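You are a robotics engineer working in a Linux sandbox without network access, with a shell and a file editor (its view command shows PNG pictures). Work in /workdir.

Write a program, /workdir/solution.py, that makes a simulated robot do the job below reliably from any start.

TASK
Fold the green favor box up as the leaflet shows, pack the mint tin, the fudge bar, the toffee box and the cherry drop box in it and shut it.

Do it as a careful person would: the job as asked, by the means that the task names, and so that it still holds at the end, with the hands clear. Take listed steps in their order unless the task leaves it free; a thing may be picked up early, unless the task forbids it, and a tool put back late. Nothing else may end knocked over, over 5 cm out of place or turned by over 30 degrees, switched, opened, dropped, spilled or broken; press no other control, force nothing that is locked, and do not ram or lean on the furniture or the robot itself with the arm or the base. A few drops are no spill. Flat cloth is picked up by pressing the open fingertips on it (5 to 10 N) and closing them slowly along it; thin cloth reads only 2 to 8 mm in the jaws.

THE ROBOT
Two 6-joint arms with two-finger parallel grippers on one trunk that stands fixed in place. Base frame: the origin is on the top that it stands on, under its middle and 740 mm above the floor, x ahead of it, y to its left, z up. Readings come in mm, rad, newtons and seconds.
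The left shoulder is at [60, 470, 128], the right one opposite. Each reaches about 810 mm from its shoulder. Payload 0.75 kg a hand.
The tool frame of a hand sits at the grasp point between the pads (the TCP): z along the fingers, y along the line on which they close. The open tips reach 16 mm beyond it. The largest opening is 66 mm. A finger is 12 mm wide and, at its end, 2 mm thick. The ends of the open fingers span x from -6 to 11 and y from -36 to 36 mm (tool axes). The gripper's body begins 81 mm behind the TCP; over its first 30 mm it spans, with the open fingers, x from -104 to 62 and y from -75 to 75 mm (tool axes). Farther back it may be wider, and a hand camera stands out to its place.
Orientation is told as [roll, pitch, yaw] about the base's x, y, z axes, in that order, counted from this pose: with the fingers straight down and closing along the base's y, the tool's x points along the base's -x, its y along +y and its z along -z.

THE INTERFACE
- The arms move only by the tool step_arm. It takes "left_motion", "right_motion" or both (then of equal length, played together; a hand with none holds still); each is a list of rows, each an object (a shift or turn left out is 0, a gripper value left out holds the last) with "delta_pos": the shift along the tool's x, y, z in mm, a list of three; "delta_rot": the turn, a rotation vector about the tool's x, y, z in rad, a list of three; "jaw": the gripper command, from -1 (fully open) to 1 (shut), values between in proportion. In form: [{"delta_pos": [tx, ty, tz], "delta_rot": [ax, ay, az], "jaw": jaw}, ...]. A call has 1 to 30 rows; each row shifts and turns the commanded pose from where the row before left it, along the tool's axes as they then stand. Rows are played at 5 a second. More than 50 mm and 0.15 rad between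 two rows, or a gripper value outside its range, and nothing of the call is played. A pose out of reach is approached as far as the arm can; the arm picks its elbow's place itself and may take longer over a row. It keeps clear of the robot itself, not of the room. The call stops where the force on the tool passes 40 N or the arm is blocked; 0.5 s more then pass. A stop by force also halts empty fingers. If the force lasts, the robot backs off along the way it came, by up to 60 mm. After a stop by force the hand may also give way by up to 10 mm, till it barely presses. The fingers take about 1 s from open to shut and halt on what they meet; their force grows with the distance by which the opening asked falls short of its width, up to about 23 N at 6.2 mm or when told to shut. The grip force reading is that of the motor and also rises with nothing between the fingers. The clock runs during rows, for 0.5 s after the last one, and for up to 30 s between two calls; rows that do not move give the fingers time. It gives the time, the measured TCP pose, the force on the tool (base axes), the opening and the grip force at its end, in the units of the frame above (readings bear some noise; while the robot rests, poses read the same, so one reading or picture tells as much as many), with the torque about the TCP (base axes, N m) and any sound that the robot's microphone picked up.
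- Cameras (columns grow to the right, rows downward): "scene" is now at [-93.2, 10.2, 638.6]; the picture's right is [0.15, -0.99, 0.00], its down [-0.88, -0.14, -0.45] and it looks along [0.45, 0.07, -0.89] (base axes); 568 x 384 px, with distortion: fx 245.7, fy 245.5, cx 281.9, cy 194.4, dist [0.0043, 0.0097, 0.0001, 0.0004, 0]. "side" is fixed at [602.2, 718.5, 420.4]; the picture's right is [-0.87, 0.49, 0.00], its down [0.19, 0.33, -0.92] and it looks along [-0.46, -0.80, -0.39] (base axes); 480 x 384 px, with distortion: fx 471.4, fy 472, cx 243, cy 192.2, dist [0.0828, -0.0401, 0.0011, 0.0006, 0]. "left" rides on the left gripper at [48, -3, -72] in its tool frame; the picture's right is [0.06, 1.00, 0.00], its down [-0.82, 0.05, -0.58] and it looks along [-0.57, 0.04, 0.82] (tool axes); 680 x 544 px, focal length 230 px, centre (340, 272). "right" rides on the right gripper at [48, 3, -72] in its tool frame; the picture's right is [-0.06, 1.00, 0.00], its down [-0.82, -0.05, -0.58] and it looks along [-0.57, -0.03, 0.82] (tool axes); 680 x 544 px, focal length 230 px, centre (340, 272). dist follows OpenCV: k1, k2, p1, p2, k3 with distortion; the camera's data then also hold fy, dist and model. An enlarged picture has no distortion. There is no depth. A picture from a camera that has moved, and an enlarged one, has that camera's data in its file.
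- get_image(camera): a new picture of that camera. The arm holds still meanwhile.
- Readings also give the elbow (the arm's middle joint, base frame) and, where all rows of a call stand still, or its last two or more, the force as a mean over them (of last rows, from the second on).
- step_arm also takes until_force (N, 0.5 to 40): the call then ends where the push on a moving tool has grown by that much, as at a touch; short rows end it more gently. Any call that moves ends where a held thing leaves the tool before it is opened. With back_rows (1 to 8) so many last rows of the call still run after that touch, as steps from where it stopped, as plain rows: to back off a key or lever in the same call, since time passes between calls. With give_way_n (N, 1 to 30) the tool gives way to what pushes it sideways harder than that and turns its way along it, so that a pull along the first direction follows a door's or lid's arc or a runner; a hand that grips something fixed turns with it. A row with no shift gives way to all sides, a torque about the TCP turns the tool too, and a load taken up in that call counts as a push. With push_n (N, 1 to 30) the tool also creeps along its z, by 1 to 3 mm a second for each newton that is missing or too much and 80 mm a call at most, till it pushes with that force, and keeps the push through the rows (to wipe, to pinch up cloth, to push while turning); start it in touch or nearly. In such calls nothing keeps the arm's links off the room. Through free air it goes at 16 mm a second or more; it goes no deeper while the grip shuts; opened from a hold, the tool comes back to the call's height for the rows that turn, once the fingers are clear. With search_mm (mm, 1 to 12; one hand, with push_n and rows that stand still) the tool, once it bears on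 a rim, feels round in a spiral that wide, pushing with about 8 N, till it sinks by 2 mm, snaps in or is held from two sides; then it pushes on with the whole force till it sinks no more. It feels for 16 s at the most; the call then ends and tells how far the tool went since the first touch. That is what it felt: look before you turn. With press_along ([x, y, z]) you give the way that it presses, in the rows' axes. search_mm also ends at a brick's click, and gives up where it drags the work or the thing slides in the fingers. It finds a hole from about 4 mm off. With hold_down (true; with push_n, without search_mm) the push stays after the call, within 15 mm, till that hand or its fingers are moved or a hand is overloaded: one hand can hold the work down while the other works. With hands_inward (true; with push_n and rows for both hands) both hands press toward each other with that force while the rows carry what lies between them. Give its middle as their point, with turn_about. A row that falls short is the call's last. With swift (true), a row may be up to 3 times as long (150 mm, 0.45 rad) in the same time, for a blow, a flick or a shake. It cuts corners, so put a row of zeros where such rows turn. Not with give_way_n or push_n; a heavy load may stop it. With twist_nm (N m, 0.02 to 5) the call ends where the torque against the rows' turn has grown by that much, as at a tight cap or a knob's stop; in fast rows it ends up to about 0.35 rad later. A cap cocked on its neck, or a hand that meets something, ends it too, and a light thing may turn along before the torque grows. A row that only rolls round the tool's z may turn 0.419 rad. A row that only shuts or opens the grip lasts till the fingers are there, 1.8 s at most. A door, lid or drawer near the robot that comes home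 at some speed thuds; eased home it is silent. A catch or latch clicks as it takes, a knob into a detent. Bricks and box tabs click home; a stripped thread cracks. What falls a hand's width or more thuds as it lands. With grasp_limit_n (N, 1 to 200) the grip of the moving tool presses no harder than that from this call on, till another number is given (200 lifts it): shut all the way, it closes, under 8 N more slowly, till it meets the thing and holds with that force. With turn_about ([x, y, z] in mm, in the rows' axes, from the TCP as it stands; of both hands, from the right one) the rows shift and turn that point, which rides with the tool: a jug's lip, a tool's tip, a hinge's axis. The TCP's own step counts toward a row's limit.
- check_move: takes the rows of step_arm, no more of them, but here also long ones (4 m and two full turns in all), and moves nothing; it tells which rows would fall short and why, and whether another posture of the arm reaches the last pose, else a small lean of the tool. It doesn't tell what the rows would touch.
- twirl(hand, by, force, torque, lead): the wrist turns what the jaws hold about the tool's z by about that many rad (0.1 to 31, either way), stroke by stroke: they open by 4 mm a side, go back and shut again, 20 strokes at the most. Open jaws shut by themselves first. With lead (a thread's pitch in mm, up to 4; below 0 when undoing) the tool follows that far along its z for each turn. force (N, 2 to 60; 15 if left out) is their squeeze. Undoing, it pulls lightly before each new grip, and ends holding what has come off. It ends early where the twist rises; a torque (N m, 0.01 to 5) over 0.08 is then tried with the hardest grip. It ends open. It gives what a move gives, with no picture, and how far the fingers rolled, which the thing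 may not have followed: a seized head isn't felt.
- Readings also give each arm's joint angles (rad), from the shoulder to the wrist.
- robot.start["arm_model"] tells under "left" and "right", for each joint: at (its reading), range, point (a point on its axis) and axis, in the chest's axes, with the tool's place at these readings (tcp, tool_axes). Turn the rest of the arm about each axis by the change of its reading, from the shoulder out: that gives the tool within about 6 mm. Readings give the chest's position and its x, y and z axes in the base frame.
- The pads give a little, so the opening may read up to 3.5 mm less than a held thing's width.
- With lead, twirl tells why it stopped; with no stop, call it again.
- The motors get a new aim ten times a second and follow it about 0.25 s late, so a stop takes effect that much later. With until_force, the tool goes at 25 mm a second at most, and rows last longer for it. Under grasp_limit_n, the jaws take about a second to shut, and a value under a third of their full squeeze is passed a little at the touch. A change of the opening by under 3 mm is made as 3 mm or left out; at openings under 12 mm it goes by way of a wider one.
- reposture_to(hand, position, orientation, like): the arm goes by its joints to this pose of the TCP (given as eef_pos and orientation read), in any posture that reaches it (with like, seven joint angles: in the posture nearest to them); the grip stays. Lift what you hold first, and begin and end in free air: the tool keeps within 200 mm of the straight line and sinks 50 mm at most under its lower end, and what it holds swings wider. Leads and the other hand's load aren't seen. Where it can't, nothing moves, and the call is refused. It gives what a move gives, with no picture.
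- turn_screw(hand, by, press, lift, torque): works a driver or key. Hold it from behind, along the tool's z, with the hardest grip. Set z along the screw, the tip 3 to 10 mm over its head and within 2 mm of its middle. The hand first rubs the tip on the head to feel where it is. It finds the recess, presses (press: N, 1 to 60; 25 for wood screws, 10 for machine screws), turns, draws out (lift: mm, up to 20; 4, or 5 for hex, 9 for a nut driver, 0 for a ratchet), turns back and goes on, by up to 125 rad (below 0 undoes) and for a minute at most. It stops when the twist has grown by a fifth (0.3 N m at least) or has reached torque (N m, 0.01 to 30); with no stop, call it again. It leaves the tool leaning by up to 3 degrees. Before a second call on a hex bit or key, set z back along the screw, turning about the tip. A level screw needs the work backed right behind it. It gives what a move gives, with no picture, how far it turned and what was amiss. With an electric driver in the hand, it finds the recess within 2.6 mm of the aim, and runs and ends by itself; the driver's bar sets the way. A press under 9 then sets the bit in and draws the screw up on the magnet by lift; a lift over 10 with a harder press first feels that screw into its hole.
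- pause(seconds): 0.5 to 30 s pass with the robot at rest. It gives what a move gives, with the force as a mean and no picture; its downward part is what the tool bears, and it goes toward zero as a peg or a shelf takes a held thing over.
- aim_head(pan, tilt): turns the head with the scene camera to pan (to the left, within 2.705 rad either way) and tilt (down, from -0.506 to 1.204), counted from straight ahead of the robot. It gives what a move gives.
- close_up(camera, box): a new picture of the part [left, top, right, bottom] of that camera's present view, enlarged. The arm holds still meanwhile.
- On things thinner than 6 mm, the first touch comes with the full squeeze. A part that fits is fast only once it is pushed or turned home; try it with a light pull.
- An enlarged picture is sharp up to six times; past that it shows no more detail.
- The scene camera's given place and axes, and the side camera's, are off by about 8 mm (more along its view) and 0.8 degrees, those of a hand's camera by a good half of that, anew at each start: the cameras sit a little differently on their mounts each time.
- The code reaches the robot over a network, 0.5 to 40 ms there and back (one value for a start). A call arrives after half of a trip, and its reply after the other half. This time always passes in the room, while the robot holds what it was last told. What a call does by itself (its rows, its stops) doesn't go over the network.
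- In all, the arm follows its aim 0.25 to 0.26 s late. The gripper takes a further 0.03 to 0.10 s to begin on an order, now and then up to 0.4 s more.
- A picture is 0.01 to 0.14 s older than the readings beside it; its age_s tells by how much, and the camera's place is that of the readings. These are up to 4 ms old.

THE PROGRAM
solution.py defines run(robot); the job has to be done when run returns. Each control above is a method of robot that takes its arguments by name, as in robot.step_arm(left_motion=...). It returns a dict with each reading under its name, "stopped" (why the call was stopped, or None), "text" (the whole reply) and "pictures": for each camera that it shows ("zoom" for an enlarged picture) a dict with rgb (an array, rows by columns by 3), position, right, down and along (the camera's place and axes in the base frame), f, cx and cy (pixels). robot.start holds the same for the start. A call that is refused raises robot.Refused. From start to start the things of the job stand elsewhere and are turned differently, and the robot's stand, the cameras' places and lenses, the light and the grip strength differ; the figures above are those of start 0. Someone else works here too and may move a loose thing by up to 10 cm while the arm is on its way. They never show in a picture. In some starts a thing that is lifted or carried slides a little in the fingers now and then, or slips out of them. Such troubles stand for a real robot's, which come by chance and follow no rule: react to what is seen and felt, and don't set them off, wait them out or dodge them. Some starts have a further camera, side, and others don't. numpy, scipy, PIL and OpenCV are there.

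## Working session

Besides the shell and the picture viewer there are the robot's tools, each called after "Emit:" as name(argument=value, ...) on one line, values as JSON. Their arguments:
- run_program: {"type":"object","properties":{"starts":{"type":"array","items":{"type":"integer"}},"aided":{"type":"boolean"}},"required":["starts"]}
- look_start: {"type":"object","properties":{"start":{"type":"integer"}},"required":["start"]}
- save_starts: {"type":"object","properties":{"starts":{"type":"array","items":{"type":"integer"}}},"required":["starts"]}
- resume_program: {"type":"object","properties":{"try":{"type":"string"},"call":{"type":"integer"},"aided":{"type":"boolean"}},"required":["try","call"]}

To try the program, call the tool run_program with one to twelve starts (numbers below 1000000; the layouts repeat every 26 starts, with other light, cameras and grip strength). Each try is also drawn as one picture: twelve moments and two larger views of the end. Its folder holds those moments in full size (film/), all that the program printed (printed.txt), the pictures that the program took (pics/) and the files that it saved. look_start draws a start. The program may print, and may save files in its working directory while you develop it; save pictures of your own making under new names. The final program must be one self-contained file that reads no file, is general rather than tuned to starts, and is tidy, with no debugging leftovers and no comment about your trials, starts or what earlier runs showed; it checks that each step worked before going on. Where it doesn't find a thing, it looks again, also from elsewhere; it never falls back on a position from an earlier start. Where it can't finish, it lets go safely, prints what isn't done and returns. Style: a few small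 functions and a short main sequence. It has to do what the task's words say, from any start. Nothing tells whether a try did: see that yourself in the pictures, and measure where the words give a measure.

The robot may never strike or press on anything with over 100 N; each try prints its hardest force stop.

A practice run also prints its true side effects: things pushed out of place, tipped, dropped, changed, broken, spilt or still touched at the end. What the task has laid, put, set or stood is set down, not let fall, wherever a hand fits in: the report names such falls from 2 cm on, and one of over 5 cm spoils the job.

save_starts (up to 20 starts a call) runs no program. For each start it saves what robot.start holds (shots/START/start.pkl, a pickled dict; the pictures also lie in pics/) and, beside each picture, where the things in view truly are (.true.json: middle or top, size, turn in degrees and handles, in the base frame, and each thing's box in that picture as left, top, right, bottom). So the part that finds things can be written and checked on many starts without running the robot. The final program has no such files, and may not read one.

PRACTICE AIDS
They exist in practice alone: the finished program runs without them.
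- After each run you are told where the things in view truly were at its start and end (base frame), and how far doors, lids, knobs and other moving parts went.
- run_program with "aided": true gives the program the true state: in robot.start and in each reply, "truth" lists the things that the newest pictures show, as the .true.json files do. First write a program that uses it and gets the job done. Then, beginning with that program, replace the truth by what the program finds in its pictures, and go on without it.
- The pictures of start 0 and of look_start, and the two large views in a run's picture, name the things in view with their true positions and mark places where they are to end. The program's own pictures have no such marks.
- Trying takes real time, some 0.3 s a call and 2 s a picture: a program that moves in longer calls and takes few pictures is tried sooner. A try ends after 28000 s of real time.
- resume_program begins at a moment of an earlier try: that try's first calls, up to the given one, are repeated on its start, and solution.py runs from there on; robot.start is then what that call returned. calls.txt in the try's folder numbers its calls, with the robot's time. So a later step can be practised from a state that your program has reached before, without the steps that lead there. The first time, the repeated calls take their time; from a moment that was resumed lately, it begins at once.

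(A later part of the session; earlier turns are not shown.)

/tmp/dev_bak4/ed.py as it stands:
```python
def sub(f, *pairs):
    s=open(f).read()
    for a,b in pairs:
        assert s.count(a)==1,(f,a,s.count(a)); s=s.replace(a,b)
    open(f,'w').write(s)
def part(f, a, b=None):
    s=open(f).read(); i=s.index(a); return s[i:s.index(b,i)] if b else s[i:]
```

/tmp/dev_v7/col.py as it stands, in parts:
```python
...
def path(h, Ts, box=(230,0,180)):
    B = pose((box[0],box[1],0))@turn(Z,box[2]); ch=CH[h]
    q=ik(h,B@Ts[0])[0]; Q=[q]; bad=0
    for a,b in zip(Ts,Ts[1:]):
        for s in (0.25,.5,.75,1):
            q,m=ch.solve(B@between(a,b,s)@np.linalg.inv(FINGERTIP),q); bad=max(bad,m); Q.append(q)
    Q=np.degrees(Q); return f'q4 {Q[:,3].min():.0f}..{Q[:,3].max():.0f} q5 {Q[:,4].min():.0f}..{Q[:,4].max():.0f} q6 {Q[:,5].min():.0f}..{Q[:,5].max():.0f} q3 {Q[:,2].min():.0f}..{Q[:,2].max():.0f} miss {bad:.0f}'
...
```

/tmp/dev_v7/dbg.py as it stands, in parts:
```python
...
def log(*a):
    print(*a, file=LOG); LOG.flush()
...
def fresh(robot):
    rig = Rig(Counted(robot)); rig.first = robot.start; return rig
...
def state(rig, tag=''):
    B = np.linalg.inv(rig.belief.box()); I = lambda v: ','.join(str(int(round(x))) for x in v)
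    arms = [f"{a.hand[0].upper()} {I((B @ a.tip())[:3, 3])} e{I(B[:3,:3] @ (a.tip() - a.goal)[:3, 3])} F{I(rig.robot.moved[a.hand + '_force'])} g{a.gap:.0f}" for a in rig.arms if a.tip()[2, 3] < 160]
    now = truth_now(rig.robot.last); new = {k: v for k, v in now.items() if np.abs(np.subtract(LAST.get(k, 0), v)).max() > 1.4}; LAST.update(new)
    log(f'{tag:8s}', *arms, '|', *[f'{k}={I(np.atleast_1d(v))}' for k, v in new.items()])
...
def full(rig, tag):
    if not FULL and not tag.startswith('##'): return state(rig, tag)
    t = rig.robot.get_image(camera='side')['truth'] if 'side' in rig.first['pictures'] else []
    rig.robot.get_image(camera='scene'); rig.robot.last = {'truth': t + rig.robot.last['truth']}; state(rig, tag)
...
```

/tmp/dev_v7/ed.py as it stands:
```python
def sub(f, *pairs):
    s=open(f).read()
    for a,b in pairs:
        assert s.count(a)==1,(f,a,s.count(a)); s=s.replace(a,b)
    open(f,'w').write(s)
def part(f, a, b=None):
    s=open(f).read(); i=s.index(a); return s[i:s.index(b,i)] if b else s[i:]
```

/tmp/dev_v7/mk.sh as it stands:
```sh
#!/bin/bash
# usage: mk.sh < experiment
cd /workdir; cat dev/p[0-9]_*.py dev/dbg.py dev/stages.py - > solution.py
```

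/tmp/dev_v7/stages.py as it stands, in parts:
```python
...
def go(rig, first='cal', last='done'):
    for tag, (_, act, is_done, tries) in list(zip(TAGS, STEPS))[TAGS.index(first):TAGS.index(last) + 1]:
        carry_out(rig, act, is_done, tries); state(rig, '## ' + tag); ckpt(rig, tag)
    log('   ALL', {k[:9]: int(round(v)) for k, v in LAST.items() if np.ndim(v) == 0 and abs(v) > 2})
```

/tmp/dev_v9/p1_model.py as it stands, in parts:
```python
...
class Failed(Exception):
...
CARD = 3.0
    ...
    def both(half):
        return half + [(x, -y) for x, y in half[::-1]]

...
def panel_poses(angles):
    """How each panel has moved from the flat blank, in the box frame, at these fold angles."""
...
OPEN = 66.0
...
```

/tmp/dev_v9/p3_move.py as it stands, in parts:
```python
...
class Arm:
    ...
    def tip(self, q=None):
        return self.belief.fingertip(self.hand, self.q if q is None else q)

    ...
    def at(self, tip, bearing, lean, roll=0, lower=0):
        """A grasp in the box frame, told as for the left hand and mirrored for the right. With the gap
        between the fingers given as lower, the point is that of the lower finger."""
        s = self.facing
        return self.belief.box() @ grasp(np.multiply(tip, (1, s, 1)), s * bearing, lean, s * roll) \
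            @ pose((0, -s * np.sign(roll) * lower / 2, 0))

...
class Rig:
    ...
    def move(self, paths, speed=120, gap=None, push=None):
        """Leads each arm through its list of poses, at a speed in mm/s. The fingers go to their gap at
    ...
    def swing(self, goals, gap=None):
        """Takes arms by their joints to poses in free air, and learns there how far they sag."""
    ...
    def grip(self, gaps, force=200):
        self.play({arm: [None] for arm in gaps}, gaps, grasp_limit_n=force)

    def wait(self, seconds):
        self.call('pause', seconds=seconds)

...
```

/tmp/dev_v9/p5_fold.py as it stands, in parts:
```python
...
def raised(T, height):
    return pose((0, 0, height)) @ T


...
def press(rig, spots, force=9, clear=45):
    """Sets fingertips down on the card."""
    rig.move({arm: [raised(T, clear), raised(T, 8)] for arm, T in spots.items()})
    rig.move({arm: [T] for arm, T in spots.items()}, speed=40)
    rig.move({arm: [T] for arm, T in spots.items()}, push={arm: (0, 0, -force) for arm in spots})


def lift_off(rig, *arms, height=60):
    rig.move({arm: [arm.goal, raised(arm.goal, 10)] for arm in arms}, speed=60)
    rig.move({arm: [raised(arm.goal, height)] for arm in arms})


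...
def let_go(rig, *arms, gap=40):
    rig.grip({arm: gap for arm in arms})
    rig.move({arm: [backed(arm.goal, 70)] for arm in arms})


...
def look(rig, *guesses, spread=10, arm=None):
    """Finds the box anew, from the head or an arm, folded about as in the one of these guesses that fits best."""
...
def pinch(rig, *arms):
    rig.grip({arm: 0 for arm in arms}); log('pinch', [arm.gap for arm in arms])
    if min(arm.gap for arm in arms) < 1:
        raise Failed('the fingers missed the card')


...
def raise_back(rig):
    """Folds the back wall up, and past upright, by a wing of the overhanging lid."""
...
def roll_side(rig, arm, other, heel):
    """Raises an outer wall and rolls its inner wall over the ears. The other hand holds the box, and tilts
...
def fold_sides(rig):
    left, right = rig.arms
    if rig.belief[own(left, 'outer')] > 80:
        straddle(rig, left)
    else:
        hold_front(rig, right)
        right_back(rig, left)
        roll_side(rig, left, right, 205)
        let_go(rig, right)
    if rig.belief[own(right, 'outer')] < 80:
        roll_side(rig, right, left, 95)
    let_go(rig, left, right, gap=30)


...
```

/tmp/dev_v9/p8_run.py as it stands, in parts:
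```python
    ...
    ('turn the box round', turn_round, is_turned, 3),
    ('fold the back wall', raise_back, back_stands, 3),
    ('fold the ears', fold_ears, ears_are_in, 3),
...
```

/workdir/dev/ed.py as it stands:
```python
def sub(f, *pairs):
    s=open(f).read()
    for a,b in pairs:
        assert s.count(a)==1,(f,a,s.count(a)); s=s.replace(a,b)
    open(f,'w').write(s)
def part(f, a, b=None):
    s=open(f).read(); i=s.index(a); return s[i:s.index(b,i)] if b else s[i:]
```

```bash
cd /workdir && for r in 095_start559238 084_start1003 085_start1013; do echo "== $r"; grep -v "^  CLOSE" runs/$r/log.txt | sed -n '/## turned/,/## back/p' | sed 's/L [-0-9,]* e[-0-9,]* F[-0-9,]* g66//' | cut -c1-170; done; python3 - <<'E'
import sys; sys.path.insert(0,'dev')
from ed import *
print(part('dev/p5_fold.py','def raise_back','def hold_front'))
E
```

```text
== 095_start559238
## turned | box=264,1,2,-180,0
CKPT turned call 120 t 175.7
pinch [1.9]
80        R -76,99,117 e-2,1,1 F8,7,-4 g2 | box=267,-1,2,-182,0 wing+=-2 front=85 back=76 lid=4
110       R -52,98,119 e-2,0,6 F11,0,3 g3 | back=96 lid=-10
137       R -29,96,100 e2,-2,2 F4,-1,14 g2 | back=137 back ear+=-4 lid=-61
bear 7    R -18,96,97 e-1,-2,7 F4,10,11 g2 | back=143 back ear+=-18
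bear 11   R -16,96,94 e0,-2,4 F2,8,14 g2 | back=147 back ear+=-28 lid=-64
bear 13   R -15,97,93 e1,-1,2 F0,10,16 g2 | back=149 back ear+=-37 lid=-66
bear 14   R -13,97,84 e4,-1,-6 F-1,11,14 g2 | back ear+=-70 back=158 lid=-77
bear 11   R -13,97,84 e4,-1,-7 F0,10,15 g2 | back ear+=-73
bear 8    R -12,97,84 e4,-1,-7 F0,9,12 g2 |
bear 4    R -13,97,85 e4,-1,-5 F-1,6,8 g2 | back ear+=-70
bear 2    R -13,97,86 e4,-1,-5 F2,7,5 g2 | back ear+=-68 back=157 lid=-75
waited    R -13,97,86 e4,-1,-5 F2,7,5 g2 |
open      R -78,99,107 e-2,1,2 F-5,-2,3 g50 | back ear+=-41 back=90 lid=-45
out       R -92,157,103 e1,-1,1 F4,2,-4 g50 |
look [95.8 91.7 90.1] 0.74 [ 262.6    1.9 -182.4] {'back': 89, 'lid': -42, 'back ear+': -41, 'back ear-': -42}
## back  | back ear-=-41
== 084_start1003
## turned | box=266,1,2,-180,0
CKPT turned call 206 t 256.1
pinch [1.9]
80        R -75,97,114 e-1,-1,-1 F9,6,-6 g2 | box=267,1,2,-182,0 front=86 back=77 lid=3
110       R -50,96,116 e0,-2,3 F11,3,0 g3 | wing+=-2 back=97 lid=-11
137       R -30,95,98 e2,-3,0 F4,0,12 g2 | back=136 back ear+=-2 lid=-59
bear 7    R -18,96,95 e-1,-2,5 F5,9,8 g2 | back=142 back ear+=-15
bear 10   R -17,95,94 e-1,-3,4 F4,10,12 g2 | back=143 back ear+=-19
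bear 11   R -16,96,91 e1,-2,1 F2,10,13 g2 | back=147 back ear+=-28 lid=-64
bear 12   R -15,96,90 e1,-2,0 F3,10,14 g2 | back ear+=-33 lid=-65
bear 12   R -15,96,89 e2,-2,-1 F2,10,16 g2 | back=149 back ear+=-39 lid=-66
bear 11   R -15,96,88 e2,-2,-2 F1,8,15 g2 | back ear+=-44 lid=-68
bear 10   R -13,96,85 e3,-2,-5 F1,11,15 g2 | back=154 back ear+=-56 lid=-72
bear 7    R -13,96,85 e3,-2,-5 F2,7,12 g2 |
waited    R -13,96,85 e3,-2,-5 F2,7,12 g2 |
open      R -77,98,107 e-1,0,2 F-4,-2,2 g50 | back=87 back ear+=-30 lid=-41
out       R -91,156,102 e1,-2,-1 F7,2,-5 g50 |
look [95.4 93.7 90.3] 0.72 [ 261.7    0.3 -182.1] {'back': 86, 'lid': -39, 'back ear+': -30, 'back ear-': -30}
## back  | back ear-=-30
== 085_start1013
## turned | box=269,3,2,-180,0
CKPT turned call 96 t 150.3
pinch [2.0]
80        R -79,99,116 e-4,1,0 F9,-2,-5 g2 | front=86 back=74 lid=7
110       R -54,99,119 e-5,1,6 F9,-6,3 g4 | back=92 lid=-4
137       R -32,98,102 e-1,0,4 F1,-10,12 g2 | back=134 lid=-58
bear 7    R -19,98,97 e-2,0,7 F3,-2,12 g2 | back=143 back ear+=-18 lid=-60
bear 10   R -18,98,94 e-1,0,4 F-2,-3,17 g2 | back=146 back ear+=-28 lid=-64
bear 12   R -15,98,87 e2,0,-3 F-2,2,15 g2 | back=155 back ear+=-57 lid=-73
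bear 11   R -14,98,84 e3,0,-6 F-2,4,14 g2 | back=158 back ear+=-69 lid=-76
bear 8    R -13,98,84 e3,0,-6 F-3,0,13 g2 |
bear 4    R -14,98,84 e3,0,-6 F-3,-5,12 g2 | back ear+=-70
bear 1    R -14,98,86 e2,0,-4 F-2,-2,8 g2 | back=156 back ear+=-64 lid=-74
bear 0    R -14,98,86 e2,0,-4 F-1,-4,7 g2 |
waited    R -14,98,86 e2,0,-4 F-1,-4,7 g2 |
open      R -78,98,106 e-2,0,0 F-5,-3,2 g50 | back ear+=-39 back=90 lid=-45
out       R -92,156,103 e0,-2,0 F6,3,-4 g50 |
look [95.7 93.6 90.3] 0.55 [ 268.1    2.4 -180.1] {'back': 89, 'lid': -44, 'back ear+': -41, 'back ear-': -38}
## back  | back ear-=-39
def raise_back(rig):
    """Folds the back wall up, and past upright, by a wing of the overhanging lid."""
    left, right = rig.arms

    def wing(back, lid, out=0):
        box = rig.belief.box()
        return box @ panel_poses({'back': back, 'lid': lid})['lid'] @ np.linalg.inv(box) \
            @ right.at((-170, 98 + out, CARD / 2), 100, 90, -90)

    hold = left.at((14, -40, 3.5), 0, 14, 180)
    rig.swing({left: raised(hold, 75), right: raised(wing(0, 0, 50), 130)}, gap={left: OPEN, right: OPEN})
    press(rig, {left: hold})
    rig.move({right: [wing(0, -4, 50), wing(0, -4)]}, speed=80)
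    pinch(rig, right)
    forward = rig.belief.box()[:3, 0]
    rig.move({right: [wing(back, 0) for back in np.linspace(10, 80, 7)]}, speed=70, push={right: Z}); state(rig, '80')
    rig.move({right: [wing(95, -15), wing(110, -33)]}, speed=40, push={right: 3 * forward - 2 * Z}); state(rig, '110')
    rig.move({right: [wing(123, -48), wing(137, -62)]}, speed=40, push={right: 2.5 * forward - 6 * Z}); full(rig, '137')
    force = 7
    for _ in range(8):
        rig.move({right: [wing(150, -68)]}, speed=20, push={right: -force * Z})
        rig.wait(2); state(rig, f'bear {force:.0f}')
        force = np.clip(force + 0.5 * (right.tip() - right.goal)[2, 3], 0, 18)
    full(rig, 'waited')
    rig.move({right: [wing(135, -60), wing(104, -48)]}, speed=70)
    rig.grip({right: 50}); full(rig, 'open')
    rig.move({right: [wing(92, -42), wing(92, -42, 60)]}, speed=70); full(rig, 'out')
    lift_off(rig, left, height=100)


def back_stands(rig):
    guesses = ({'back': wall, 'lid': lid, 'back ear+': ear, 'back ear-': ear}
               for wall, lid, ear in ((90, -42, -30), (45, 0, 0), (0, 0, 0)))
    return look(rig, *guesses)['back'] > 75
```

```bash
cd /workdir && echo "look back after fold:"; for f in runs/0[6-9]*/log.txt; do grep -B1 "^## back" $f | grep -o "'back': [0-9]*" ; done | sort | uniq -c; python3 - <<'E'
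import sys; sys.path.insert(0,'dev')
from ed import *
old=part('dev/p5_fold.py','def raise_back','def hold_front')
new='''def raise_back(rig):
    """Folds the back wall up, and past upright, by a wing of the overhanging lid. A wall that stands
    already but leans is folded that much farther."""
    left, right = rig.arms

    def wing(back, lid, out=0):
        box = rig.belief.box()
        return box @ panel_poses({'back': back, 'lid': lid})['lid'] @ np.linalg.inv(box) \\
            @ right.at((-170, 98 + out, CARD / 2), 100, 90, -90)

    stands = rig.belief['back'][0] > 60
    back, lid = (rig.belief['back'][0], rig.belief['lid'][0]) if stands else (0, 0)
    farther = DEEP if not stands else min(90 - back, 8)
    hold = left.at((14, -40, 3.5), 0, 14, 180)
    above = raised(wing(back, lid, 50), 30 if stands else 130)
    rig.swing({left: raised(hold, 75), right: above}, gap=rig.both(OPEN))
    press(rig, {left: hold})
    rig.move({right: [wing(back, lid - 4, 50), wing(back, lid - 4)]}, speed=80)
    pinch(rig, right)
    forward = rig.belief.box()[:3, 0]
    if not stands:
        rig.move({right: [wing(angle, 0) for angle in np.linspace(10, 80, 7)]}, speed=70, push={right: Z})
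        rig.move({right: [wing(95, -15), wing(110, -33)]}, speed=40, push={right: 3 * forward - 2 * Z})
    rig.move({right: [wing(123, -48), wing(137, -62)]}, speed=40, push={right: 2.5 * forward - 6 * Z}); full(rig, '137')
    force = 7
    for _ in range(8):
        rig.move({right: [wing(154 + farther, -72 - farther)]}, speed=20, push={right: -force * Z})
        rig.wait(2); state(rig, f'bear {force:.0f}')
        force = np.clip(force + 0.5 * (right.tip() - right.goal)[2, 3], 0, 18)
    full(rig, 'waited')
    rig.move({right: [wing(135, -60), wing(104, -48)]}, speed=70)
    rig.grip({right: 50}); full(rig, 'open')
    rig.move({right: [wing(92, -42), wing(92, -42, 60)]}, speed=70); full(rig, 'out')
    lift_off(rig, left, height=100)


def back_stands(rig):
    """Whether the back wall is upright. If it leaned, its ears would stand too high for the side walls."""
    guesses = ({'back': wall, 'lid': lid, 'back ear+': ear, 'back ear-': ear}
               for wall, lid, ear in ((90, -42, -30), (45, 0, 0), (0, 0, 0)))
    return look(rig, *guesses)['back'] > 86


'''
sub('dev/p5_fold.py',(old,new),("        roll_side(rig, right, left, 95)\n    let_go(rig, left, right, gap=30)","        roll_side(rig, right, left, 95)\n    let_go(rig, left, right, gap=60)"))
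sub('dev/p8_run.py',("raise_back, back_stands, 3","raise_back, back_stands, 4"))
E
dev/mk.sh <<'E'
def experiment(robot):
    global DEEP
    y = [t for t in robot.start['truth'] if t['name'] == 'green favor box'][0]['centre'][1]
    DEEP = -12 if y > 10 else 0
    log('DEEP', DEEP)
    rig = fresh(robot); go(rig, 'cal', 'locked')
E
grep -h -m1 "box=" runs/084_start1003/log.txt | cut -c1-120
```

```text
look back after fold:
      3 'back': 86
      1 'back': 87
      6 'back': 88
     15 'back': 89
      1 'back': 90
## cal   | box=195,-5,2,-9,0 mint =272,-214,9,153 fudge=155,-314,9,8 toffe=312,154,9,130 cherr=274,250,9,166
```

Emit:
run_program(starts=[621022,1003,466862,316609,27317,696930,743956,794137], aided=true)

```text
start 621022: the program ran to its end; ended at 454 s after 263 calls; force stops 0; side effects: none; picture: runs/101_start621022/film.png
truly, at the start (base frame, mm): green favor box middle [173.0, -8.0, 2.0], turned 87.0 degrees; mint tin middle [201.0, -425.0, 9.0], turned 142.0 degrees; green favor box inside top [169.0, -8.0, 3.0], turned 87.0 degrees; fudge bar middle [297.0, -240.0, 9.0], turned 105.0 degrees; toffee box middle [62.0, 280.0, 9.0], turned 73.0 degrees; cherry drop box middle [237.0, 323.0, 9.0], turned -154.0 degrees; green favor box right front ear middle [258.0, 101.0, 2.0], turned to -0.0 degrees (shut 90.0, open 0.0); green favor box front wall middle [253.0, -12.0, 2.0], turned to 0.0 degrees (shut 90.0, open 0.0); green favor box right outer wall middle [179.0, 112.0, 2.0], turned to -0.0 degrees (shut 90.0, open 0.0); green favor box right wall top middle [180.0, 141.0, 2.0], turned to 0.0 degrees (shut 90.0, open 0.0); green favor box right inner wall middle [182.0, 171.0, 2.0], turned to 0.0 degrees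 (shut 90.0, open 0.0); green favor box left front ear middle [247.0, -125.0, 2.0], turned to -0.0 degrees (shut 90.0, open 0.0); green favor box right back ear middle [100.0, 109.0, 2.0], turned to 0.0 degrees (shut 90.0, open 0.0); green favor box left wall top middle [166.0, -158.0, 2.0], turned to 0.0 degrees (shut 90.0, open 0.0); green favor box left inner wall middle [165.0, -187.0, 2.0], turned to 0.0 degrees (shut 90.0, open 0.0); green favor box left outer wall middle [167.0, -128.0, 2.0], turned to -0.0 degrees (shut 90.0, open 0.0)
truly, at the end (base frame, mm): green favor box middle [229.0, -3.0, 2.0], turned -91.0 degrees; mint tin middle [201.0, -425.0, 9.0], turned 142.0 degrees; green favor box inside top [233.0, -3.0, 3.0], turned -91.0 degrees; fudge bar middle [291.0, -273.0, 9.0], turned 90.0 degrees; toffee box middle [62.0, 280.0, 9.0], turned 73.0 degrees; cherry drop box middle [290.0, 342.0, 9.0], turned -91.0 degrees; green favor box right lid wing middle [317.0, -106.0, 95.0], turned to -0.8 degrees (shut 90.0, open 0.0); green favor box left lid wing middle [320.0, 97.0, 95.0], turned to 0.2 degrees (shut 90.0, open 0.0); green favor box right wall top middle [227.0, -93.0, 54.0], turned to 91.5 degrees (shut 90.0, open 0.0); green favor box left wall top middle [230.0, 87.0, 55.0], turned to 90.1 degrees (shut 90.0, open 0.0); green favor box right back ear middle [258.0, -94.0, 27.0], turned to 89.5 degrees (shut 90.0, open 0.0); green favor box right outer wall middle [227.0, -97.0, 28.0], turned to 89.5 degrees (shut 90.0, open 0.0); green favor box left back ear middle [261.0, 87.0, 27.0], turned to 89.5 degrees (shut 90.0, open 0.0); green favor box left outer wall middle [230.0, 91.0, 28.0], turned to 89.5 degrees (shut 90.0, open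 0.0); green favor box right inner wall middle [227.0, -89.0, 28.0], turned to 87.8 degrees (shut 90.0, open 0.0); green favor box left inner wall middle [230.0, 83.0, 29.0], turned to 89.1 degrees (shut 90.0, open 0.0)
truly, parts that move: green favor box right front ear turns from 90 (shut) to 0 (open) degrees: -0 at the start, -39.5 to 156.6 on the way, 89.5 at the end; green favor box front wall turns from 90 (shut) to 0 (open) degrees: 0 at the start, 0 to 149.5 on the way, 87.3 at the end; green favor box right outer wall turns from 90 (shut) to 0 (open) degrees: -0 at the start, -0 to 90.5 on the way, 89.5 at the end; green favor box right wall top turns from 90 (shut) to 0 (open) degrees: 0 at the start, 0 to 98.5 on the way, 91.5 at the end; green favor box right inner wall turns from 90 (shut) to 0 (open) degrees: 0 at the start, 0 to 108.9 on the way, 87.8 at the end; green favor box left front ear turns from 90 (shut) to 0 (open) degrees: -0 at the start, -39.5 to 150.9 on the way, 89.5 at the end; green favor box right back ear turns from 90 (shut) to 0 (open) degrees: 0 at the start, -59.8 to 151.3 on the way, 89.5 at the end; green favor box left wall top turns from 90 (shut) to 0 (open) degrees: 0 at the start, 0 to 98.4 on the way, 90.1 at the end

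start 1003: the program ran to its end; ended at 546 s after 352 calls; force stops 0; side effects: none; picture: runs/101_start1003/film.png
truly, at the start (base frame, mm): green favor box middle [195.0, -5.0, 2.0], turned 81.0 degrees; mint tin middle [272.0, -214.0, 9.0], turned 153.0 degrees; green favor box inside top [192.0, -4.0, 3.0], turned 81.0 degrees; fudge bar middle [155.0, -314.0, 9.0], turned 8.0 degrees; toffee box middle [312.0, 154.0, 9.0], turned 130.0 degrees; cherry drop box middle [274.0, 250.0, 9.0], turned 166.0 degrees; green favor box right front ear middle [292.0, 94.0, 2.0], turned to -0.0 degrees (shut 90.0, open 0.0); green favor box right outer wall middle [215.0, 114.0, 2.0], turned to -0.0 degrees (shut 90.0, open 0.0); green favor box right wall top middle [220.0, 143.0, 2.0], turned to 0.0 degrees (shut 90.0, open 0.0); green favor box front wall middle [275.0, -18.0, 2.0], turned to 0.0 degrees (shut 90.0, open 0.0); green favor box left front ear middle [255.0, -130.0, 2.0], turned to -0.0 degrees (shut 90.0, open 0.0); green favor box right inner wall middle [225.0, 172.0, 2.0], turned to 0.0 degrees (shut 90.0, open 0.0); green favor box left outer wall middle [176.0, -123.0, 2.0], turned to -0.0 degrees (shut 90.0, open 0.0); green favor box left wall top middle [171.0, -152.0, 2.0], turned to -0.0 degrees (shut 90.0, open 0.0); green favor box left inner wall middle [166.0, -181.0, 2.0], turned to -0.0 degrees (shut 90.0, open 0.0); green favor box right back ear middle [136.0, 120.0, 2.0], turned to 0.0 degrees (shut 90.0, open 0.0)
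truly, at the end (base frame, mm): green favor box middle [235.0, 0.0, 2.0], turned -91.0 degrees; mint tin middle [300.0, -272.0, 9.0], turned 90.0 degrees; green favor box inside top [239.0, 0.0, 3.0], turned -91.0 degrees; fudge bar middle [150.0, -281.0, 9.0], turned 89.0 degrees; toffee box middle [300.0, 451.0, 9.0], turned 88.0 degrees; cherry drop box middle [300.0, 341.0, 9.0], turned -91.0 degrees; green favor box right lid wing middle [324.0, -103.0, 93.0], turned to -0.9 degrees (shut 90.0, open 0.0); green favor box left lid wing middle [328.0, 99.0, 93.0], turned to 0.1 degrees (shut 90.0, open 0.0); green favor box left wall top middle [237.0, 90.0, 55.0], turned to 89.3 degrees (shut 90.0, open 0.0); green favor box right wall top middle [232.0, -90.0, 55.0], turned to 89.5 degrees (shut 90.0, open 0.0); green favor box right back ear middle [263.0, -91.0, 27.0], turned to 89.5 degrees (shut 90.0, open 0.0); green favor box left back ear middle [268.0, 90.0, 27.0], turned to 89.5 degrees (shut 90.0, open 0.0); green favor box left outer wall middle [237.0, 94.0, 28.0], turned to 89.5 degrees (shut 90.0, open 0.0); green favor box right outer wall middle [232.0, -93.0, 28.0], turned to 89.5 degrees (shut 90.0, open 0.0); green favor box left inner wall middle [237.0, 87.0, 29.0], turned to 90.0 degrees (shut 90.0, open 0.0); green favor box right inner wall middle [232.0, -86.0, 29.0], turned to 89.7 degrees (shut 90.0, open 0.0)
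truly, parts that move: green favor box right front ear turns from 90 (shut) to 0 (open) degrees: -0 at the start, -32.6 to 152.8 on the way, 89.5 at the end; green favor box right outer wall turns from 90 (shut) to 0 (open) degrees: -0 at the start, -0 to 90.5 on the way, 89.5 at the end; green favor box right wall top turns from 90 (shut) to 0 (open) degrees: 0 at the start, 0 to 98.3 on the way, 89.5 at the end; green favor box front wall turns from 90 (shut) to 0 (open) degrees: 0 at the start, 0 to 147.9 on the way, 87.3 at the end; green favor box left front ear turns from 90 (shut) to 0 (open) degrees: -0 at the start, -32.6 to 154.3 on the way, 89.5 at the end; green favor box right inner wall turns from 90 (shut) to 0 (open) degrees: 0 at the start, 0 to 109.5 on the way, 89.7 at the end; green favor box left outer wall turns from 90 (shut) to 0 (open) degrees: -0 at the start, -0.1 to 90.5 on the way, 89.5 at the end; green favor box left wall top turns from 90 (shut) to 0 (open) degrees: -0 at the start, -0 to 98.7 on the way, 89.3 at the end
Trouble: the fudge bar had to be drawn clear first

start 466862: the program ran to its end; ended at 527 s after 332 calls; force stops 0; side effects: none; picture: runs/101_start466862/film.png
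truly, at the start (base frame, mm): green favor box middle [222.0, -74.0, 2.0], turned 74.0 degrees; mint tin middle [228.0, -429.0, 9.0], turned 20.0 degrees; green favor box inside top [218.0, -73.0, 3.0], turned 74.0 degrees; fudge bar middle [77.0, -267.0, 9.0], turned -157.0 degrees; toffee box middle [188.0, 369.0, 9.0], turned -25.0 degrees; cherry drop box middle [167.0, 226.0, 9.0], turned -78.0 degrees; green favor box right front ear middle [329.0, 13.0, 2.0], turned to -0.0 degrees (shut 90.0, open 0.0); green favor box right outer wall middle [255.0, 41.0, 2.0], turned to -0.0 degrees (shut 90.0, open 0.0); green favor box right wall top middle [263.0, 70.0, 2.0], turned to 0.0 degrees (shut 90.0, open 0.0); green favor box right inner wall middle [271.0, 98.0, 2.0], turned to 0.0 degrees (shut 90.0, open 0.0); green favor box front wall middle [299.0, -96.0, 2.0], turned to 0.0 degrees (shut 90.0, open 0.0); green favor box right back ear middle [177.0, 56.0, 2.0], turned to 0.0 degrees (shut 90.0, open 0.0); green favor box left front ear middle [267.0, -205.0, 2.0], turned to -0.0 degrees (shut 90.0, open 0.0); green favor box back wall middle [145.0, -52.0, 2.0], turned to -0.0 degrees (shut 90.0, open 0.0); green favor box left inner wall middle [173.0, -247.0, 2.0], turned to 0.0 degrees (shut 90.0, open 0.0); green favor box left wall top middle [181.0, -219.0, 2.0], turned to 0.0 degrees (shut 90.0, open 0.0)
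truly, at the end (base frame, mm): green favor box middle [232.0, -2.0, 2.0], turned -91.0 degrees; mint tin middle [228.0, -429.0, 9.0], turned 20.0 degrees; green favor box inside top [236.0, -2.0, 3.0], turned -91.0 degrees; fudge bar middle [73.0, -261.0, 9.0], turned -90.0 degrees; toffee box middle [290.0, 342.0, 9.0], turned -91.0 degrees; cherry drop box middle [26.0, 261.0, 9.0], turned -88.0 degrees; green favor box right lid wing middle [322.0, -105.0, 93.0], turned to -0.6 degrees (shut 90.0, open 0.0); green favor box left lid wing middle [326.0, 98.0, 93.0], turned to 0.0 degrees (shut 90.0, open 0.0); green favor box right wall top middle [231.0, -92.0, 55.0], turned to 90.2 degrees (shut 90.0, open 0.0); green favor box left wall top middle [234.0, 88.0, 55.0], turned to 90.1 degrees (shut 90.0, open 0.0); green favor box right back ear middle [261.0, -92.0, 27.0], turned to 89.5 degrees (shut 90.0, open 0.0); green favor box right outer wall middle [230.0, -95.0, 28.0], turned to 89.5 degrees (shut 90.0, open 0.0); green favor box left back ear middle [265.0, 88.0, 27.0], turned to 89.5 degrees (shut 90.0, open 0.0); green favor box left outer wall middle [234.0, 92.0, 28.0], turned to 89.5 degrees (shut 90.0, open 0.0); green favor box right inner wall middle [231.0, -88.0, 29.0], turned to 89.1 degrees (shut 90.0, open 0.0); green favor box left inner wall middle [234.0, 85.0, 29.0], turned to 89.1 degrees (shut 90.0, open 0.0)
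truly, parts that move: green favor box right front ear turns from 90 (shut) to 0 (open) degrees: -0 at the start, -31.5 to 154.6 on the way, 89.5 at the end; green favor box right outer wall turns from 90 (shut) to 0 (open) degrees: -0 at the start, -0 to 90.5 on the way, 89.5 at the end; green favor box right wall top turns from 90 (shut) to 0 (open) degrees: 0 at the start, 0 to 98.9 on the way, 90.2 at the end; green favor box right inner wall turns from 90 (shut) to 0 (open) degrees: 0 at the start, 0 to 108.8 on the way, 89.1 at the end; green favor box front wall turns from 90 (shut) to 0 (open) degrees: 0 at the start, 0 to 147.7 on the way, 87 at the end; green favor box right back ear turns from 90 (shut) to 0 (open) degrees: 0 at the start, -68.4 to 151.4 on the way, 89.5 at the end; green favor box left front ear turns from 90 (shut) to 0 (open) degrees: -0 at the start, -31.5 to 152.2 on the way, 89.5 at the end; green favor box back wall turns from 90 (shut) to 0 (open) degrees: -0 at the start, -0.1 to 157.7 on the way, 87.2 at the end
Trouble: the toffee box had to be drawn clear first

start 316609: the program ran to its end; ended at 513 s after 286 calls; force stops 0; side effects: none; picture: runs/101_start316609/film.png
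truly, at the start (base frame, mm): green favor box middle [220.0, -121.0, 2.0], turned 85.0 degrees; mint tin middle [80.0, -299.0, 9.0], turned 0.0 degrees; green favor box inside top [216.0, -121.0, 3.0], turned 85.0 degrees; fudge bar middle [235.0, -371.0, 9.0], turned -94.0 degrees; toffee box middle [225.0, 150.0, 9.0], turned 79.0 degrees; cherry drop box middle [113.0, 320.0, 9.0], turned 68.0 degrees; green favor box right front ear middle [308.0, -15.0, 2.0], turned to -0.0 degrees (shut 90.0, open 0.0); green favor box right wall top middle [233.0, 28.0, 2.0], turned to 0.0 degrees (shut 90.0, open 0.0); green favor box right outer wall middle [230.0, -2.0, 2.0], turned to -0.0 degrees (shut 90.0, open 0.0); green favor box right inner wall middle [235.0, 57.0, 2.0], turned to 0.0 degrees (shut 90.0, open 0.0); green favor box right back ear middle [151.0, -2.0, 2.0], turned to 0.0 degrees (shut 90.0, open 0.0); green favor box front wall middle [300.0, -128.0, 2.0], turned to 0.0 degrees (shut 90.0, open 0.0); green favor box back wall middle [139.0, -114.0, 2.0], turned to -0.0 degrees (shut 90.0, open 0.0); green favor box right lid wing middle [69.0, -7.0, 2.0], turned to 0.0 degrees (shut 90.0, open 0.0); green favor box left front ear middle [289.0, -241.0, 2.0], turned to -0.0 degrees (shut 90.0, open 0.0); green favor box lid middle [61.0, -108.0, 2.0], turned to -0.0 degrees (shut 90.0, open 0.0)
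truly, at the end (base frame, mm): green favor box middle [238.0, 3.0, 2.0], turned -90.0 degrees; mint tin middle [80.0, -299.0, 9.0], turned 0.0 degrees; green favor box inside top [242.0, 3.0, 3.0], turned -90.0 degrees; fudge bar middle [193.0, -405.0, 9.0], turned -99.0 degrees; toffee box middle [295.0, 344.0, 9.0], turned 89.0 degrees; cherry drop box middle [113.0, 320.0, 9.0], turned 68.0 degrees; green favor box right lid wing middle [330.0, -98.0, 93.0], turned to -1.1 degrees (shut 90.0, open 0.0); green favor box left lid wing middle [330.0, 104.0, 93.0], turned to 0.1 degrees (shut 90.0, open 0.0); green favor box right wall top middle [238.0, -87.0, 55.0], turned to 90.3 degrees (shut 90.0, open 0.0); green favor box left wall top middle [238.0, 94.0, 55.0], turned to 89.6 degrees (shut 90.0, open 0.0); green favor box right back ear middle [268.0, -87.0, 27.0], turned to 89.5 degrees (shut 90.0, open 0.0); green favor box right outer wall middle [238.0, -90.0, 28.0], turned to 89.5 degrees (shut 90.0, open 0.0); green favor box left back ear middle [269.0, 93.0, 27.0], turned to 89.5 degrees (shut 90.0, open 0.0); green favor box left outer wall middle [238.0, 97.0, 28.0], turned to 89.5 degrees (shut 90.0, open 0.0); green favor box right inner wall middle [238.0, -83.0, 29.0], turned to 89.0 degrees (shut 90.0, open 0.0); green favor box left inner wall middle [238.0, 90.0, 29.0], turned to 89.6 degrees (shut 90.0, open 0.0)
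truly, parts that move: green favor box right front ear turns from 90 (shut) to 0 (open) degrees: -0 at the start, -39.6 to 156.9 on the way, 89.5 at the end; green favor box right wall top turns from 90 (shut) to 0 (open) degrees: 0 at the start, 0 to 98.8 on the way, 90.3 at the end; green favor box right outer wall turns from 90 (shut) to 0 (open) degrees: -0 at the start, -0 to 90.5 on the way, 89.5 at the end; green favor box right inner wall turns from 90 (shut) to 0 (open) degrees: 0 at the start, 0 to 109.4 on the way, 89 at the end; green favor box right back ear turns from 90 (shut) to 0 (open) degrees: 0 at the start, -68.2 to 150.3 on the way, 89.5 at the end; green favor box front wall turns from 90 (shut) to 0 (open) degrees: 0 at the start, 0 to 149.5 on the way, 86.9 at the end; green favor box back wall turns from 90 (shut) to 0 (open) degrees: -0 at the start, -0 to 157.7 on the way, 86.7 at the end; green favor box right lid wing turns from 90 (shut) to 0 (open) degrees: 0 at the start, -2.6 to 0.6 on the way, -1.1 at the end
Trouble: the fudge bar is not where it was

start 27317: the program ran to its end; ended at 496 s after 285 calls; force stops 0; side effects: none; picture: runs/101_start27317/film.png
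truly, at the start (base frame, mm): green favor box middle [273.0, -3.0, 2.0], turned 61.0 degrees; mint tin middle [213.0, -304.0, 9.0], turned -89.0 degrees; green favor box inside top [270.0, -1.0, 3.0], turned 61.0 degrees; fudge bar middle [79.0, -283.0, 9.0], turned -53.0 degrees; toffee box middle [243.0, 235.0, 9.0], turned -169.0 degrees; cherry drop box middle [35.0, 307.0, 9.0], turned -125.0 degrees; green favor box left front ear middle [286.0, -141.0, 2.0], turned to -0.0 degrees (shut 90.0, open 0.0); green favor box right outer wall middle [332.0, 101.0, 2.0], turned to -0.0 degrees (shut 90.0, open 0.0); green favor box right wall top middle [346.0, 127.0, 2.0], turned to 0.0 degrees (shut 90.0, open 0.0); green favor box right inner wall middle [361.0, 153.0, 2.0], turned to 0.0 degrees (shut 90.0, open 0.0); green favor box right front ear middle [398.0, 57.0, 2.0], turned to -0.0 degrees (shut 90.0, open 0.0); green favor box right back ear middle [260.0, 134.0, 2.0], turned to 0.0 degrees (shut 90.0, open 0.0); green favor box front wall middle [343.0, -42.0, 2.0], turned to 0.0 degrees (shut 90.0, open 0.0); green favor box left outer wall middle [214.0, -108.0, 2.0], turned to -0.0 degrees (shut 90.0, open 0.0); green favor box left wall top middle [200.0, -134.0, 2.0], turned to 0.0 degrees (shut 90.0, open 0.0); green favor box back wall middle [203.0, 36.0, 2.0], turned to -0.0 degrees (shut 90.0, open 0.0)
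truly, at the end (base frame, mm): green favor box middle [236.0, -3.0, 2.0], turned -90.0 degrees; mint tin middle [299.0, -301.0, 9.0], turned -89.0 degrees; green favor box inside top [240.0, -3.0, 3.0], turned -90.0 degrees; fudge bar middle [79.0, -283.0, 9.0], turned -53.0 degrees; toffee box middle [296.0, 342.0, 9.0], turned -90.0 degrees; cherry drop box middle [35.0, 307.0, 9.0], turned -125.0 degrees; green favor box right lid wing middle [327.0, -104.0, 93.0], turned to -0.6 degrees (shut 90.0, open 0.0); green favor box left lid wing middle [327.0, 98.0, 93.0], turned to 0.1 degrees (shut 90.0, open 0.0); green favor box right wall top middle [236.0, -93.0, 55.0], turned to 90.4 degrees (shut 90.0, open 0.0); green favor box left wall top middle [235.0, 87.0, 54.0], turned to 91.8 degrees (shut 90.0, open 0.0); green favor box right back ear middle [266.0, -93.0, 27.0], turned to 89.5 degrees (shut 90.0, open 0.0); green favor box right outer wall middle [236.0, -96.0, 28.0], turned to 89.5 degrees (shut 90.0, open 0.0); green favor box left back ear middle [266.0, 87.0, 27.0], turned to 89.5 degrees (shut 90.0, open 0.0); green favor box left outer wall middle [235.0, 91.0, 28.0], turned to 89.5 degrees (shut 90.0, open 0.0); green favor box right inner wall middle [236.0, -89.0, 28.0], turned to 88.8 degrees (shut 90.0, open 0.0); green favor box left inner wall middle [235.0, 84.0, 28.0], turned to 87.4 degrees (shut 90.0, open 0.0)
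truly, parts that move: green favor box left front ear turns from 90 (shut) to 0 (open) degrees: -0 at the start, -28.4 to 156.7 on the way, 89.5 at the end; green favor box right outer wall turns from 90 (shut) to 0 (open) degrees: -0 at the start, -0 to 90.5 on the way, 89.5 at the end; green favor box right wall top turns from 90 (shut) to 0 (open) degrees: 0 at the start, 0 to 98.6 on the way, 90.4 at the end; green favor box right inner wall turns from 90 (shut) to 0 (open) degrees: 0 at the start, 0 to 110 on the way, 88.8 at the end; green favor box right front ear turns from 90 (shut) to 0 (open) degrees: -0 at the start, -28.4 to 153 on the way, 89.5 at the end; green favor box right back ear turns from 90 (shut) to 0 (open) degrees: 0 at the start, -74.9 to 152.2 on the way, 89.5 at the end; green favor box front wall turns from 90 (shut) to 0 (open) degrees: 0 at the start, 0 to 147 on the way, 87.8 at the end; green favor box left outer wall turns from 90 (shut) to 0 (open) degrees: -0 at the start, -0 to 90.5 on the way, 89.5 at the end

start 696930: the program ran to its end; ended at 572 s after 359 calls; force stops 0; side effects: none; picture: runs/101_start696930/film.png
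truly, at the start (base frame, mm): green favor box middle [226.0, 27.0, 2.0], turned 99.0 degrees; mint tin middle [181.0, -317.0, 9.0], turned -153.0 degrees; green favor box inside top [222.0, 26.0, 3.0], turned 99.0 degrees; fudge bar middle [175.0, -209.0, 9.0], turned -44.0 degrees; toffee box middle [221.0, 351.0, 9.0], turned 131.0 degrees; cherry drop box middle [89.0, 242.0, 9.0], turned -93.0 degrees; green favor box left front ear middle [322.0, -72.0, 2.0], turned to -0.0 degrees (shut 90.0, open 0.0); green favor box left outer wall middle [245.0, -92.0, 2.0], turned to -0.0 degrees (shut 90.0, open 0.0); green favor box left wall top middle [250.0, -121.0, 2.0], turned to 0.0 degrees (shut 90.0, open 0.0); green favor box front wall middle [305.0, 40.0, 2.0], turned to 0.0 degrees (shut 90.0, open 0.0); green favor box left inner wall middle [254.0, -150.0, 2.0], turned to 0.0 degrees (shut 90.0, open 0.0); green favor box right front ear middle [286.0, 152.0, 2.0], turned to -0.0 degrees (shut 90.0, open 0.0); green favor box left back ear middle [166.0, -98.0, 2.0], turned to 0.0 degrees (shut 90.0, open 0.0); green favor box right wall top middle [202.0, 175.0, 2.0], turned to 0.0 degrees (shut 90.0, open 0.0); green favor box right outer wall middle [207.0, 145.0, 2.0], turned to -0.0 degrees (shut 90.0, open 0.0); green favor box right inner wall middle [197.0, 204.0, 2.0], turned to 0.0 degrees (shut 90.0, open 0.0)
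truly, at the end (base frame, mm): green favor box middle [229.0, -2.0, 2.0], turned -90.0 degrees; mint tin middle [291.0, -323.0, 9.0], turned -90.0 degrees; green favor box inside top [233.0, -2.0, 3.0], turned -90.0 degrees; fudge bar middle [123.0, -222.0, 9.0], turned -91.0 degrees; toffee box middle [266.0, 409.0, 9.0], turned 90.0 degrees; cherry drop box middle [30.0, 264.0, 9.0], turned -88.0 degrees; green favor box right lid wing middle [321.0, -104.0, 92.0], turned to -0.3 degrees (shut 90.0, open 0.0); green favor box left lid wing middle [323.0, 98.0, 92.0], turned to 0.0 degrees (shut 90.0, open 0.0); green favor box right wall top middle [228.0, -93.0, 55.0], turned to 89.6 degrees (shut 90.0, open 0.0); green favor box left wall top middle [230.0, 88.0, 55.0], turned to 90.8 degrees (shut 90.0, open 0.0); green favor box right back ear middle [259.0, -93.0, 27.0], turned to 89.5 degrees (shut 90.0, open 0.0); green favor box right outer wall middle [228.0, -96.0, 28.0], turned to 89.5 degrees (shut 90.0, open 0.0); green favor box left back ear middle [261.0, 88.0, 27.0], turned to 89.5 degrees (shut 90.0, open 0.0); green favor box left outer wall middle [230.0, 91.0, 28.0], turned to 89.5 degrees (shut 90.0, open 0.0); green favor box right inner wall middle [228.0, -89.0, 29.0], turned to 89.6 degrees (shut 90.0, open 0.0); green favor box left inner wall middle [230.0, 84.0, 28.0], turned to 88.4 degrees (shut 90.0, open 0.0)
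truly, parts that move: green favor box left front ear turns from 90 (shut) to 0 (open) degrees: -0 at the start, -27.9 to 153.3 on the way, 89.5 at the end; green favor box left outer wall turns from 90 (shut) to 0 (open) degrees: -0 at the start, -0 to 90.5 on the way, 89.5 at the end; green favor box left wall top turns from 90 (shut) to 0 (open) degrees: 0 at the start, 0 to 98.6 on the way, 90.8 at the end; green favor box front wall turns from 90 (shut) to 0 (open) degrees: 0 at the start, 0 to 146.8 on the way, 87.8 at the end; green favor box left inner wall turns from 90 (shut) to 0 (open) degrees: 0 at the start, 0 to 101 on the way, 88.4 at the end; green favor box right front ear turns from 90 (shut) to 0 (open) degrees: -0 at the start, -27.9 to 155.4 on the way, 89.5 at the end; green favor box left back ear turns from 90 (shut) to 0 (open) degrees: 0 at the start, -45.3 to 152.3 on the way, 89.5 at the end; green favor box right wall top turns from 90 (shut) to 0 (open) degrees: 0 at the start, 0 to 98.6 on the way, 89.6 at the end

start 743956: the program ran to its end; ended at 494 s after 272 calls; force stops 0; side effects: none; picture: runs/101_start743956/film.png
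truly, at the start (base frame, mm): green favor box middle [190.0, 52.0, 2.0], turned 119.0 degrees; mint tin middle [116.0, -332.0, 9.0], turned -158.0 degrees; green favor box inside top [186.0, 50.0, 3.0], turned 119.0 degrees; fudge bar middle [81.0, -240.0, 9.0], turned 50.0 degrees; toffee box middle [259.0, 279.0, 9.0], turned 176.0 degrees; cherry drop box middle [133.0, 328.0, 9.0], turned 146.0 degrees; green favor box left front ear middle [314.0, -8.0, 2.0], turned to -0.0 degrees (shut 90.0, open 0.0); green favor box left inner wall middle [277.0, -104.0, 2.0], turned to 0.0 degrees (shut 90.0, open 0.0); green favor box left wall top middle [263.0, -79.0, 2.0], turned to 0.0 degrees (shut 90.0, open 0.0); green favor box left outer wall middle [248.0, -53.0, 2.0], turned to -0.0 degrees (shut 90.0, open 0.0); green favor box front wall middle [260.0, 91.0, 2.0], turned to 0.0 degrees (shut 90.0, open 0.0); green favor box left back ear middle [176.0, -86.0, 2.0], turned to 0.0 degrees (shut 90.0, open 0.0); green favor box right front ear middle [204.0, 190.0, 2.0], turned to -0.0 degrees (shut 90.0, open 0.0); green favor box back wall middle [119.0, 13.0, 2.0], turned to -0.0 degrees (shut 90.0, open 0.0); green favor box right outer wall middle [131.0, 157.0, 2.0], turned to -0.0 degrees (shut 90.0, open 0.0); green favor box left lid wing middle [99.0, -115.0, 2.0], turned to 0.0 degrees (shut 90.0, open 0.0)
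truly, at the end (base frame, mm): green favor box middle [225.0, 2.0, 2.0], turned -91.0 degrees; mint tin middle [116.0, -332.0, 9.0], turned -158.0 degrees; green favor box inside top [229.0, 2.0, 3.0], turned -91.0 degrees; fudge bar middle [81.0, -240.0, 9.0], turned 50.0 degrees; toffee box middle [284.0, 342.0, 9.0], turned -90.0 degrees; cherry drop box middle [133.0, 328.0, 9.0], turned 146.0 degrees; green favor box right lid wing middle [315.0, -101.0, 92.0], turned to -0.1 degrees (shut 90.0, open 0.0); green favor box left lid wing middle [319.0, 101.0, 92.0], turned to -0.1 degrees (shut 90.0, open 0.0); green favor box left wall top middle [227.0, 92.0, 55.0], turned to 90.5 degrees (shut 90.0, open 0.0); green favor box right wall top middle [223.0, -88.0, 55.0], turned to 91.0 degrees (shut 90.0, open 0.0); green favor box left back ear middle [258.0, 91.0, 27.0], turned to 89.5 degrees (shut 90.0, open 0.0); green favor box left outer wall middle [227.0, 95.0, 28.0], turned to 89.5 degrees (shut 90.0, open 0.0); green favor box right back ear middle [254.0, -89.0, 27.0], turned to 89.5 degrees (shut 90.0, open 0.0); green favor box right outer wall middle [223.0, -92.0, 28.0], turned to 89.5 degrees (shut 90.0, open 0.0); green favor box left inner wall middle [227.0, 88.0, 28.0], turned to 88.7 degrees (shut 90.0, open 0.0); green favor box right inner wall middle [223.0, -84.0, 28.0], turned to 88.2 degrees (shut 90.0, open 0.0)
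truly, parts that move: green favor box left front ear turns from 90 (shut) to 0 (open) degrees: -0 at the start, -37 to 151.9 on the way, 89.5 at the end; green favor box left inner wall turns from 90 (shut) to 0 (open) degrees: 0 at the start, 0 to 109.5 on the way, 88.7 at the end; green favor box left wall top turns from 90 (shut) to 0 (open) degrees: 0 at the start, 0 to 99.2 on the way, 90.5 at the end; green favor box left outer wall turns from 90 (shut) to 0 (open) degrees: -0 at the start, -0 to 90.5 on the way, 89.5 at the end; green favor box front wall turns from 90 (shut) to 0 (open) degrees: 0 at the start, 0 to 148.9 on the way, 87.1 at the end; green favor box left back ear turns from 90 (shut) to 0 (open) degrees: 0 at the start, -45.3 to 152.2 on the way, 89.5 at the end; green favor box right front ear turns from 90 (shut) to 0 (open) degrees: -0 at the start, -37 to 157.2 on the way, 89.5 at the end; green favor box back wall turns from 90 (shut) to 0 (open) degrees: -0 at the start, -0.2 to 161.7 on the way, 90.7 at the end

start 794137: the program ran to its end; ended at 535 s after 301 calls; force stops 0; side effects: none; picture: runs/101_start794137/film.png
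truly, at the start (base frame, mm): green favor box middle [246.0, 55.0, 2.0], turned 97.0 degrees; mint tin middle [312.0, -305.0, 9.0], turned 10.0 degrees; green favor box inside top [242.0, 54.0, 3.0], turned 97.0 degrees; fudge bar middle [221.0, -240.0, 9.0], turned -165.0 degrees; toffee box middle [316.0, 339.0, 9.0], turned 43.0 degrees; cherry drop box middle [86.0, 256.0, 9.0], turned -15.0 degrees; green favor box left front ear middle [339.0, -48.0, 2.0], turned to -0.0 degrees (shut 90.0, open 0.0); green favor box right front ear middle [311.0, 177.0, 2.0], turned to -0.0 degrees (shut 90.0, open 0.0); green favor box left inner wall middle [268.0, -123.0, 2.0], turned to 0.0 degrees (shut 90.0, open 0.0); green favor box left wall top middle [265.0, -94.0, 2.0], turned to 0.0 degrees (shut 90.0, open 0.0); green favor box left outer wall middle [261.0, -64.0, 2.0], turned to -0.0 degrees (shut 90.0, open 0.0); green favor box front wall middle [326.0, 65.0, 2.0], turned to 0.0 degrees (shut 90.0, open 0.0); green favor box right outer wall middle [231.0, 174.0, 2.0], turned to -0.0 degrees (shut 90.0, open 0.0); green favor box right wall top middle [227.0, 203.0, 2.0], turned to 0.0 degrees (shut 90.0, open 0.0); green favor box right inner wall middle [224.0, 232.0, 2.0], turned to 0.0 degrees (shut 90.0, open 0.0); green favor box left back ear middle [182.0, -68.0, 2.0], turned to 0.0 degrees (shut 90.0, open 0.0)
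truly, at the end (base frame, mm): green favor box middle [225.0, -1.0, 2.0], turned -90.0 degrees; mint tin middle [312.0, -305.0, 9.0], turned 10.0 degrees; green favor box inside top [229.0, -1.0, 3.0], turned -90.0 degrees; fudge bar middle [141.0, -265.0, 9.0], turned -90.0 degrees; toffee box middle [316.0, 339.0, 9.0], turned 43.0 degrees; cherry drop box middle [22.0, 260.0, 9.0], turned -92.0 degrees; green favor box left lid wing middle [319.0, 100.0, 92.0], turned to 0.1 degrees (shut 90.0, open 0.0); green favor box right lid wing middle [318.0, -102.0, 92.0], turned to 0.2 degrees (shut 90.0, open 0.0); green favor box left wall top middle [225.0, 89.0, 55.0], turned to 89.1 degrees (shut 90.0, open 0.0); green favor box right wall top middle [225.0, -91.0, 55.0], turned to 87.6 degrees (shut 90.0, open 0.0); green favor box left back ear middle [256.0, 89.0, 27.0], turned to 89.5 degrees (shut 90.0, open 0.0); green favor box right back ear middle [255.0, -91.0, 27.0], turned to 89.5 degrees (shut 90.0, open 0.0); green favor box left outer wall middle [225.0, 93.0, 28.0], turned to 89.5 degrees (shut 90.0, open 0.0); green favor box right outer wall middle [225.0, -94.0, 28.0], turned to 89.5 degrees (shut 90.0, open 0.0); green favor box left inner wall middle [225.0, 86.0, 29.0], turned to 90.1 degrees (shut 90.0, open 0.0); green favor box right inner wall middle [225.0, -87.0, 29.0], turned to 91.6 degrees (shut 90.0, open 0.0)
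truly, parts that move: green favor box left front ear turns from 90 (shut) to 0 (open) degrees: -0 at the start, -31.6 to 153.4 on the way, 89.5 at the end; green favor box right front ear turns from 90 (shut) to 0 (open) degrees: -0 at the start, -31.6 to 152 on the way, 89.5 at the end; green favor box left inner wall turns from 90 (shut) to 0 (open) degrees: 0 at the start, 0 to 109.7 on the way, 90.1 at the end; green favor box left wall top turns from 90 (shut) to 0 (open) degrees: 0 at the start, 0 to 98.5 on the way, 89.1 at the end; green favor box left outer wall turns from 90 (shut) to 0 (open) degrees: -0 at the start, -0 to 90.5 on the way, 89.5 at the end; green favor box front wall turns from 90 (shut) to 0 (open) degrees: 0 at the start, 0 to 147.7 on the way, 87.5 at the end; green favor box right outer wall turns from 90 (shut) to 0 (open) degrees: -0 at the start, -0 to 90.5 on the way, 89.5 at the end; green favor box right wall top turns from 90 (shut) to 0 (open) degrees: 0 at the start, 0 to 99.3 on the way, 87.6 at the end
```

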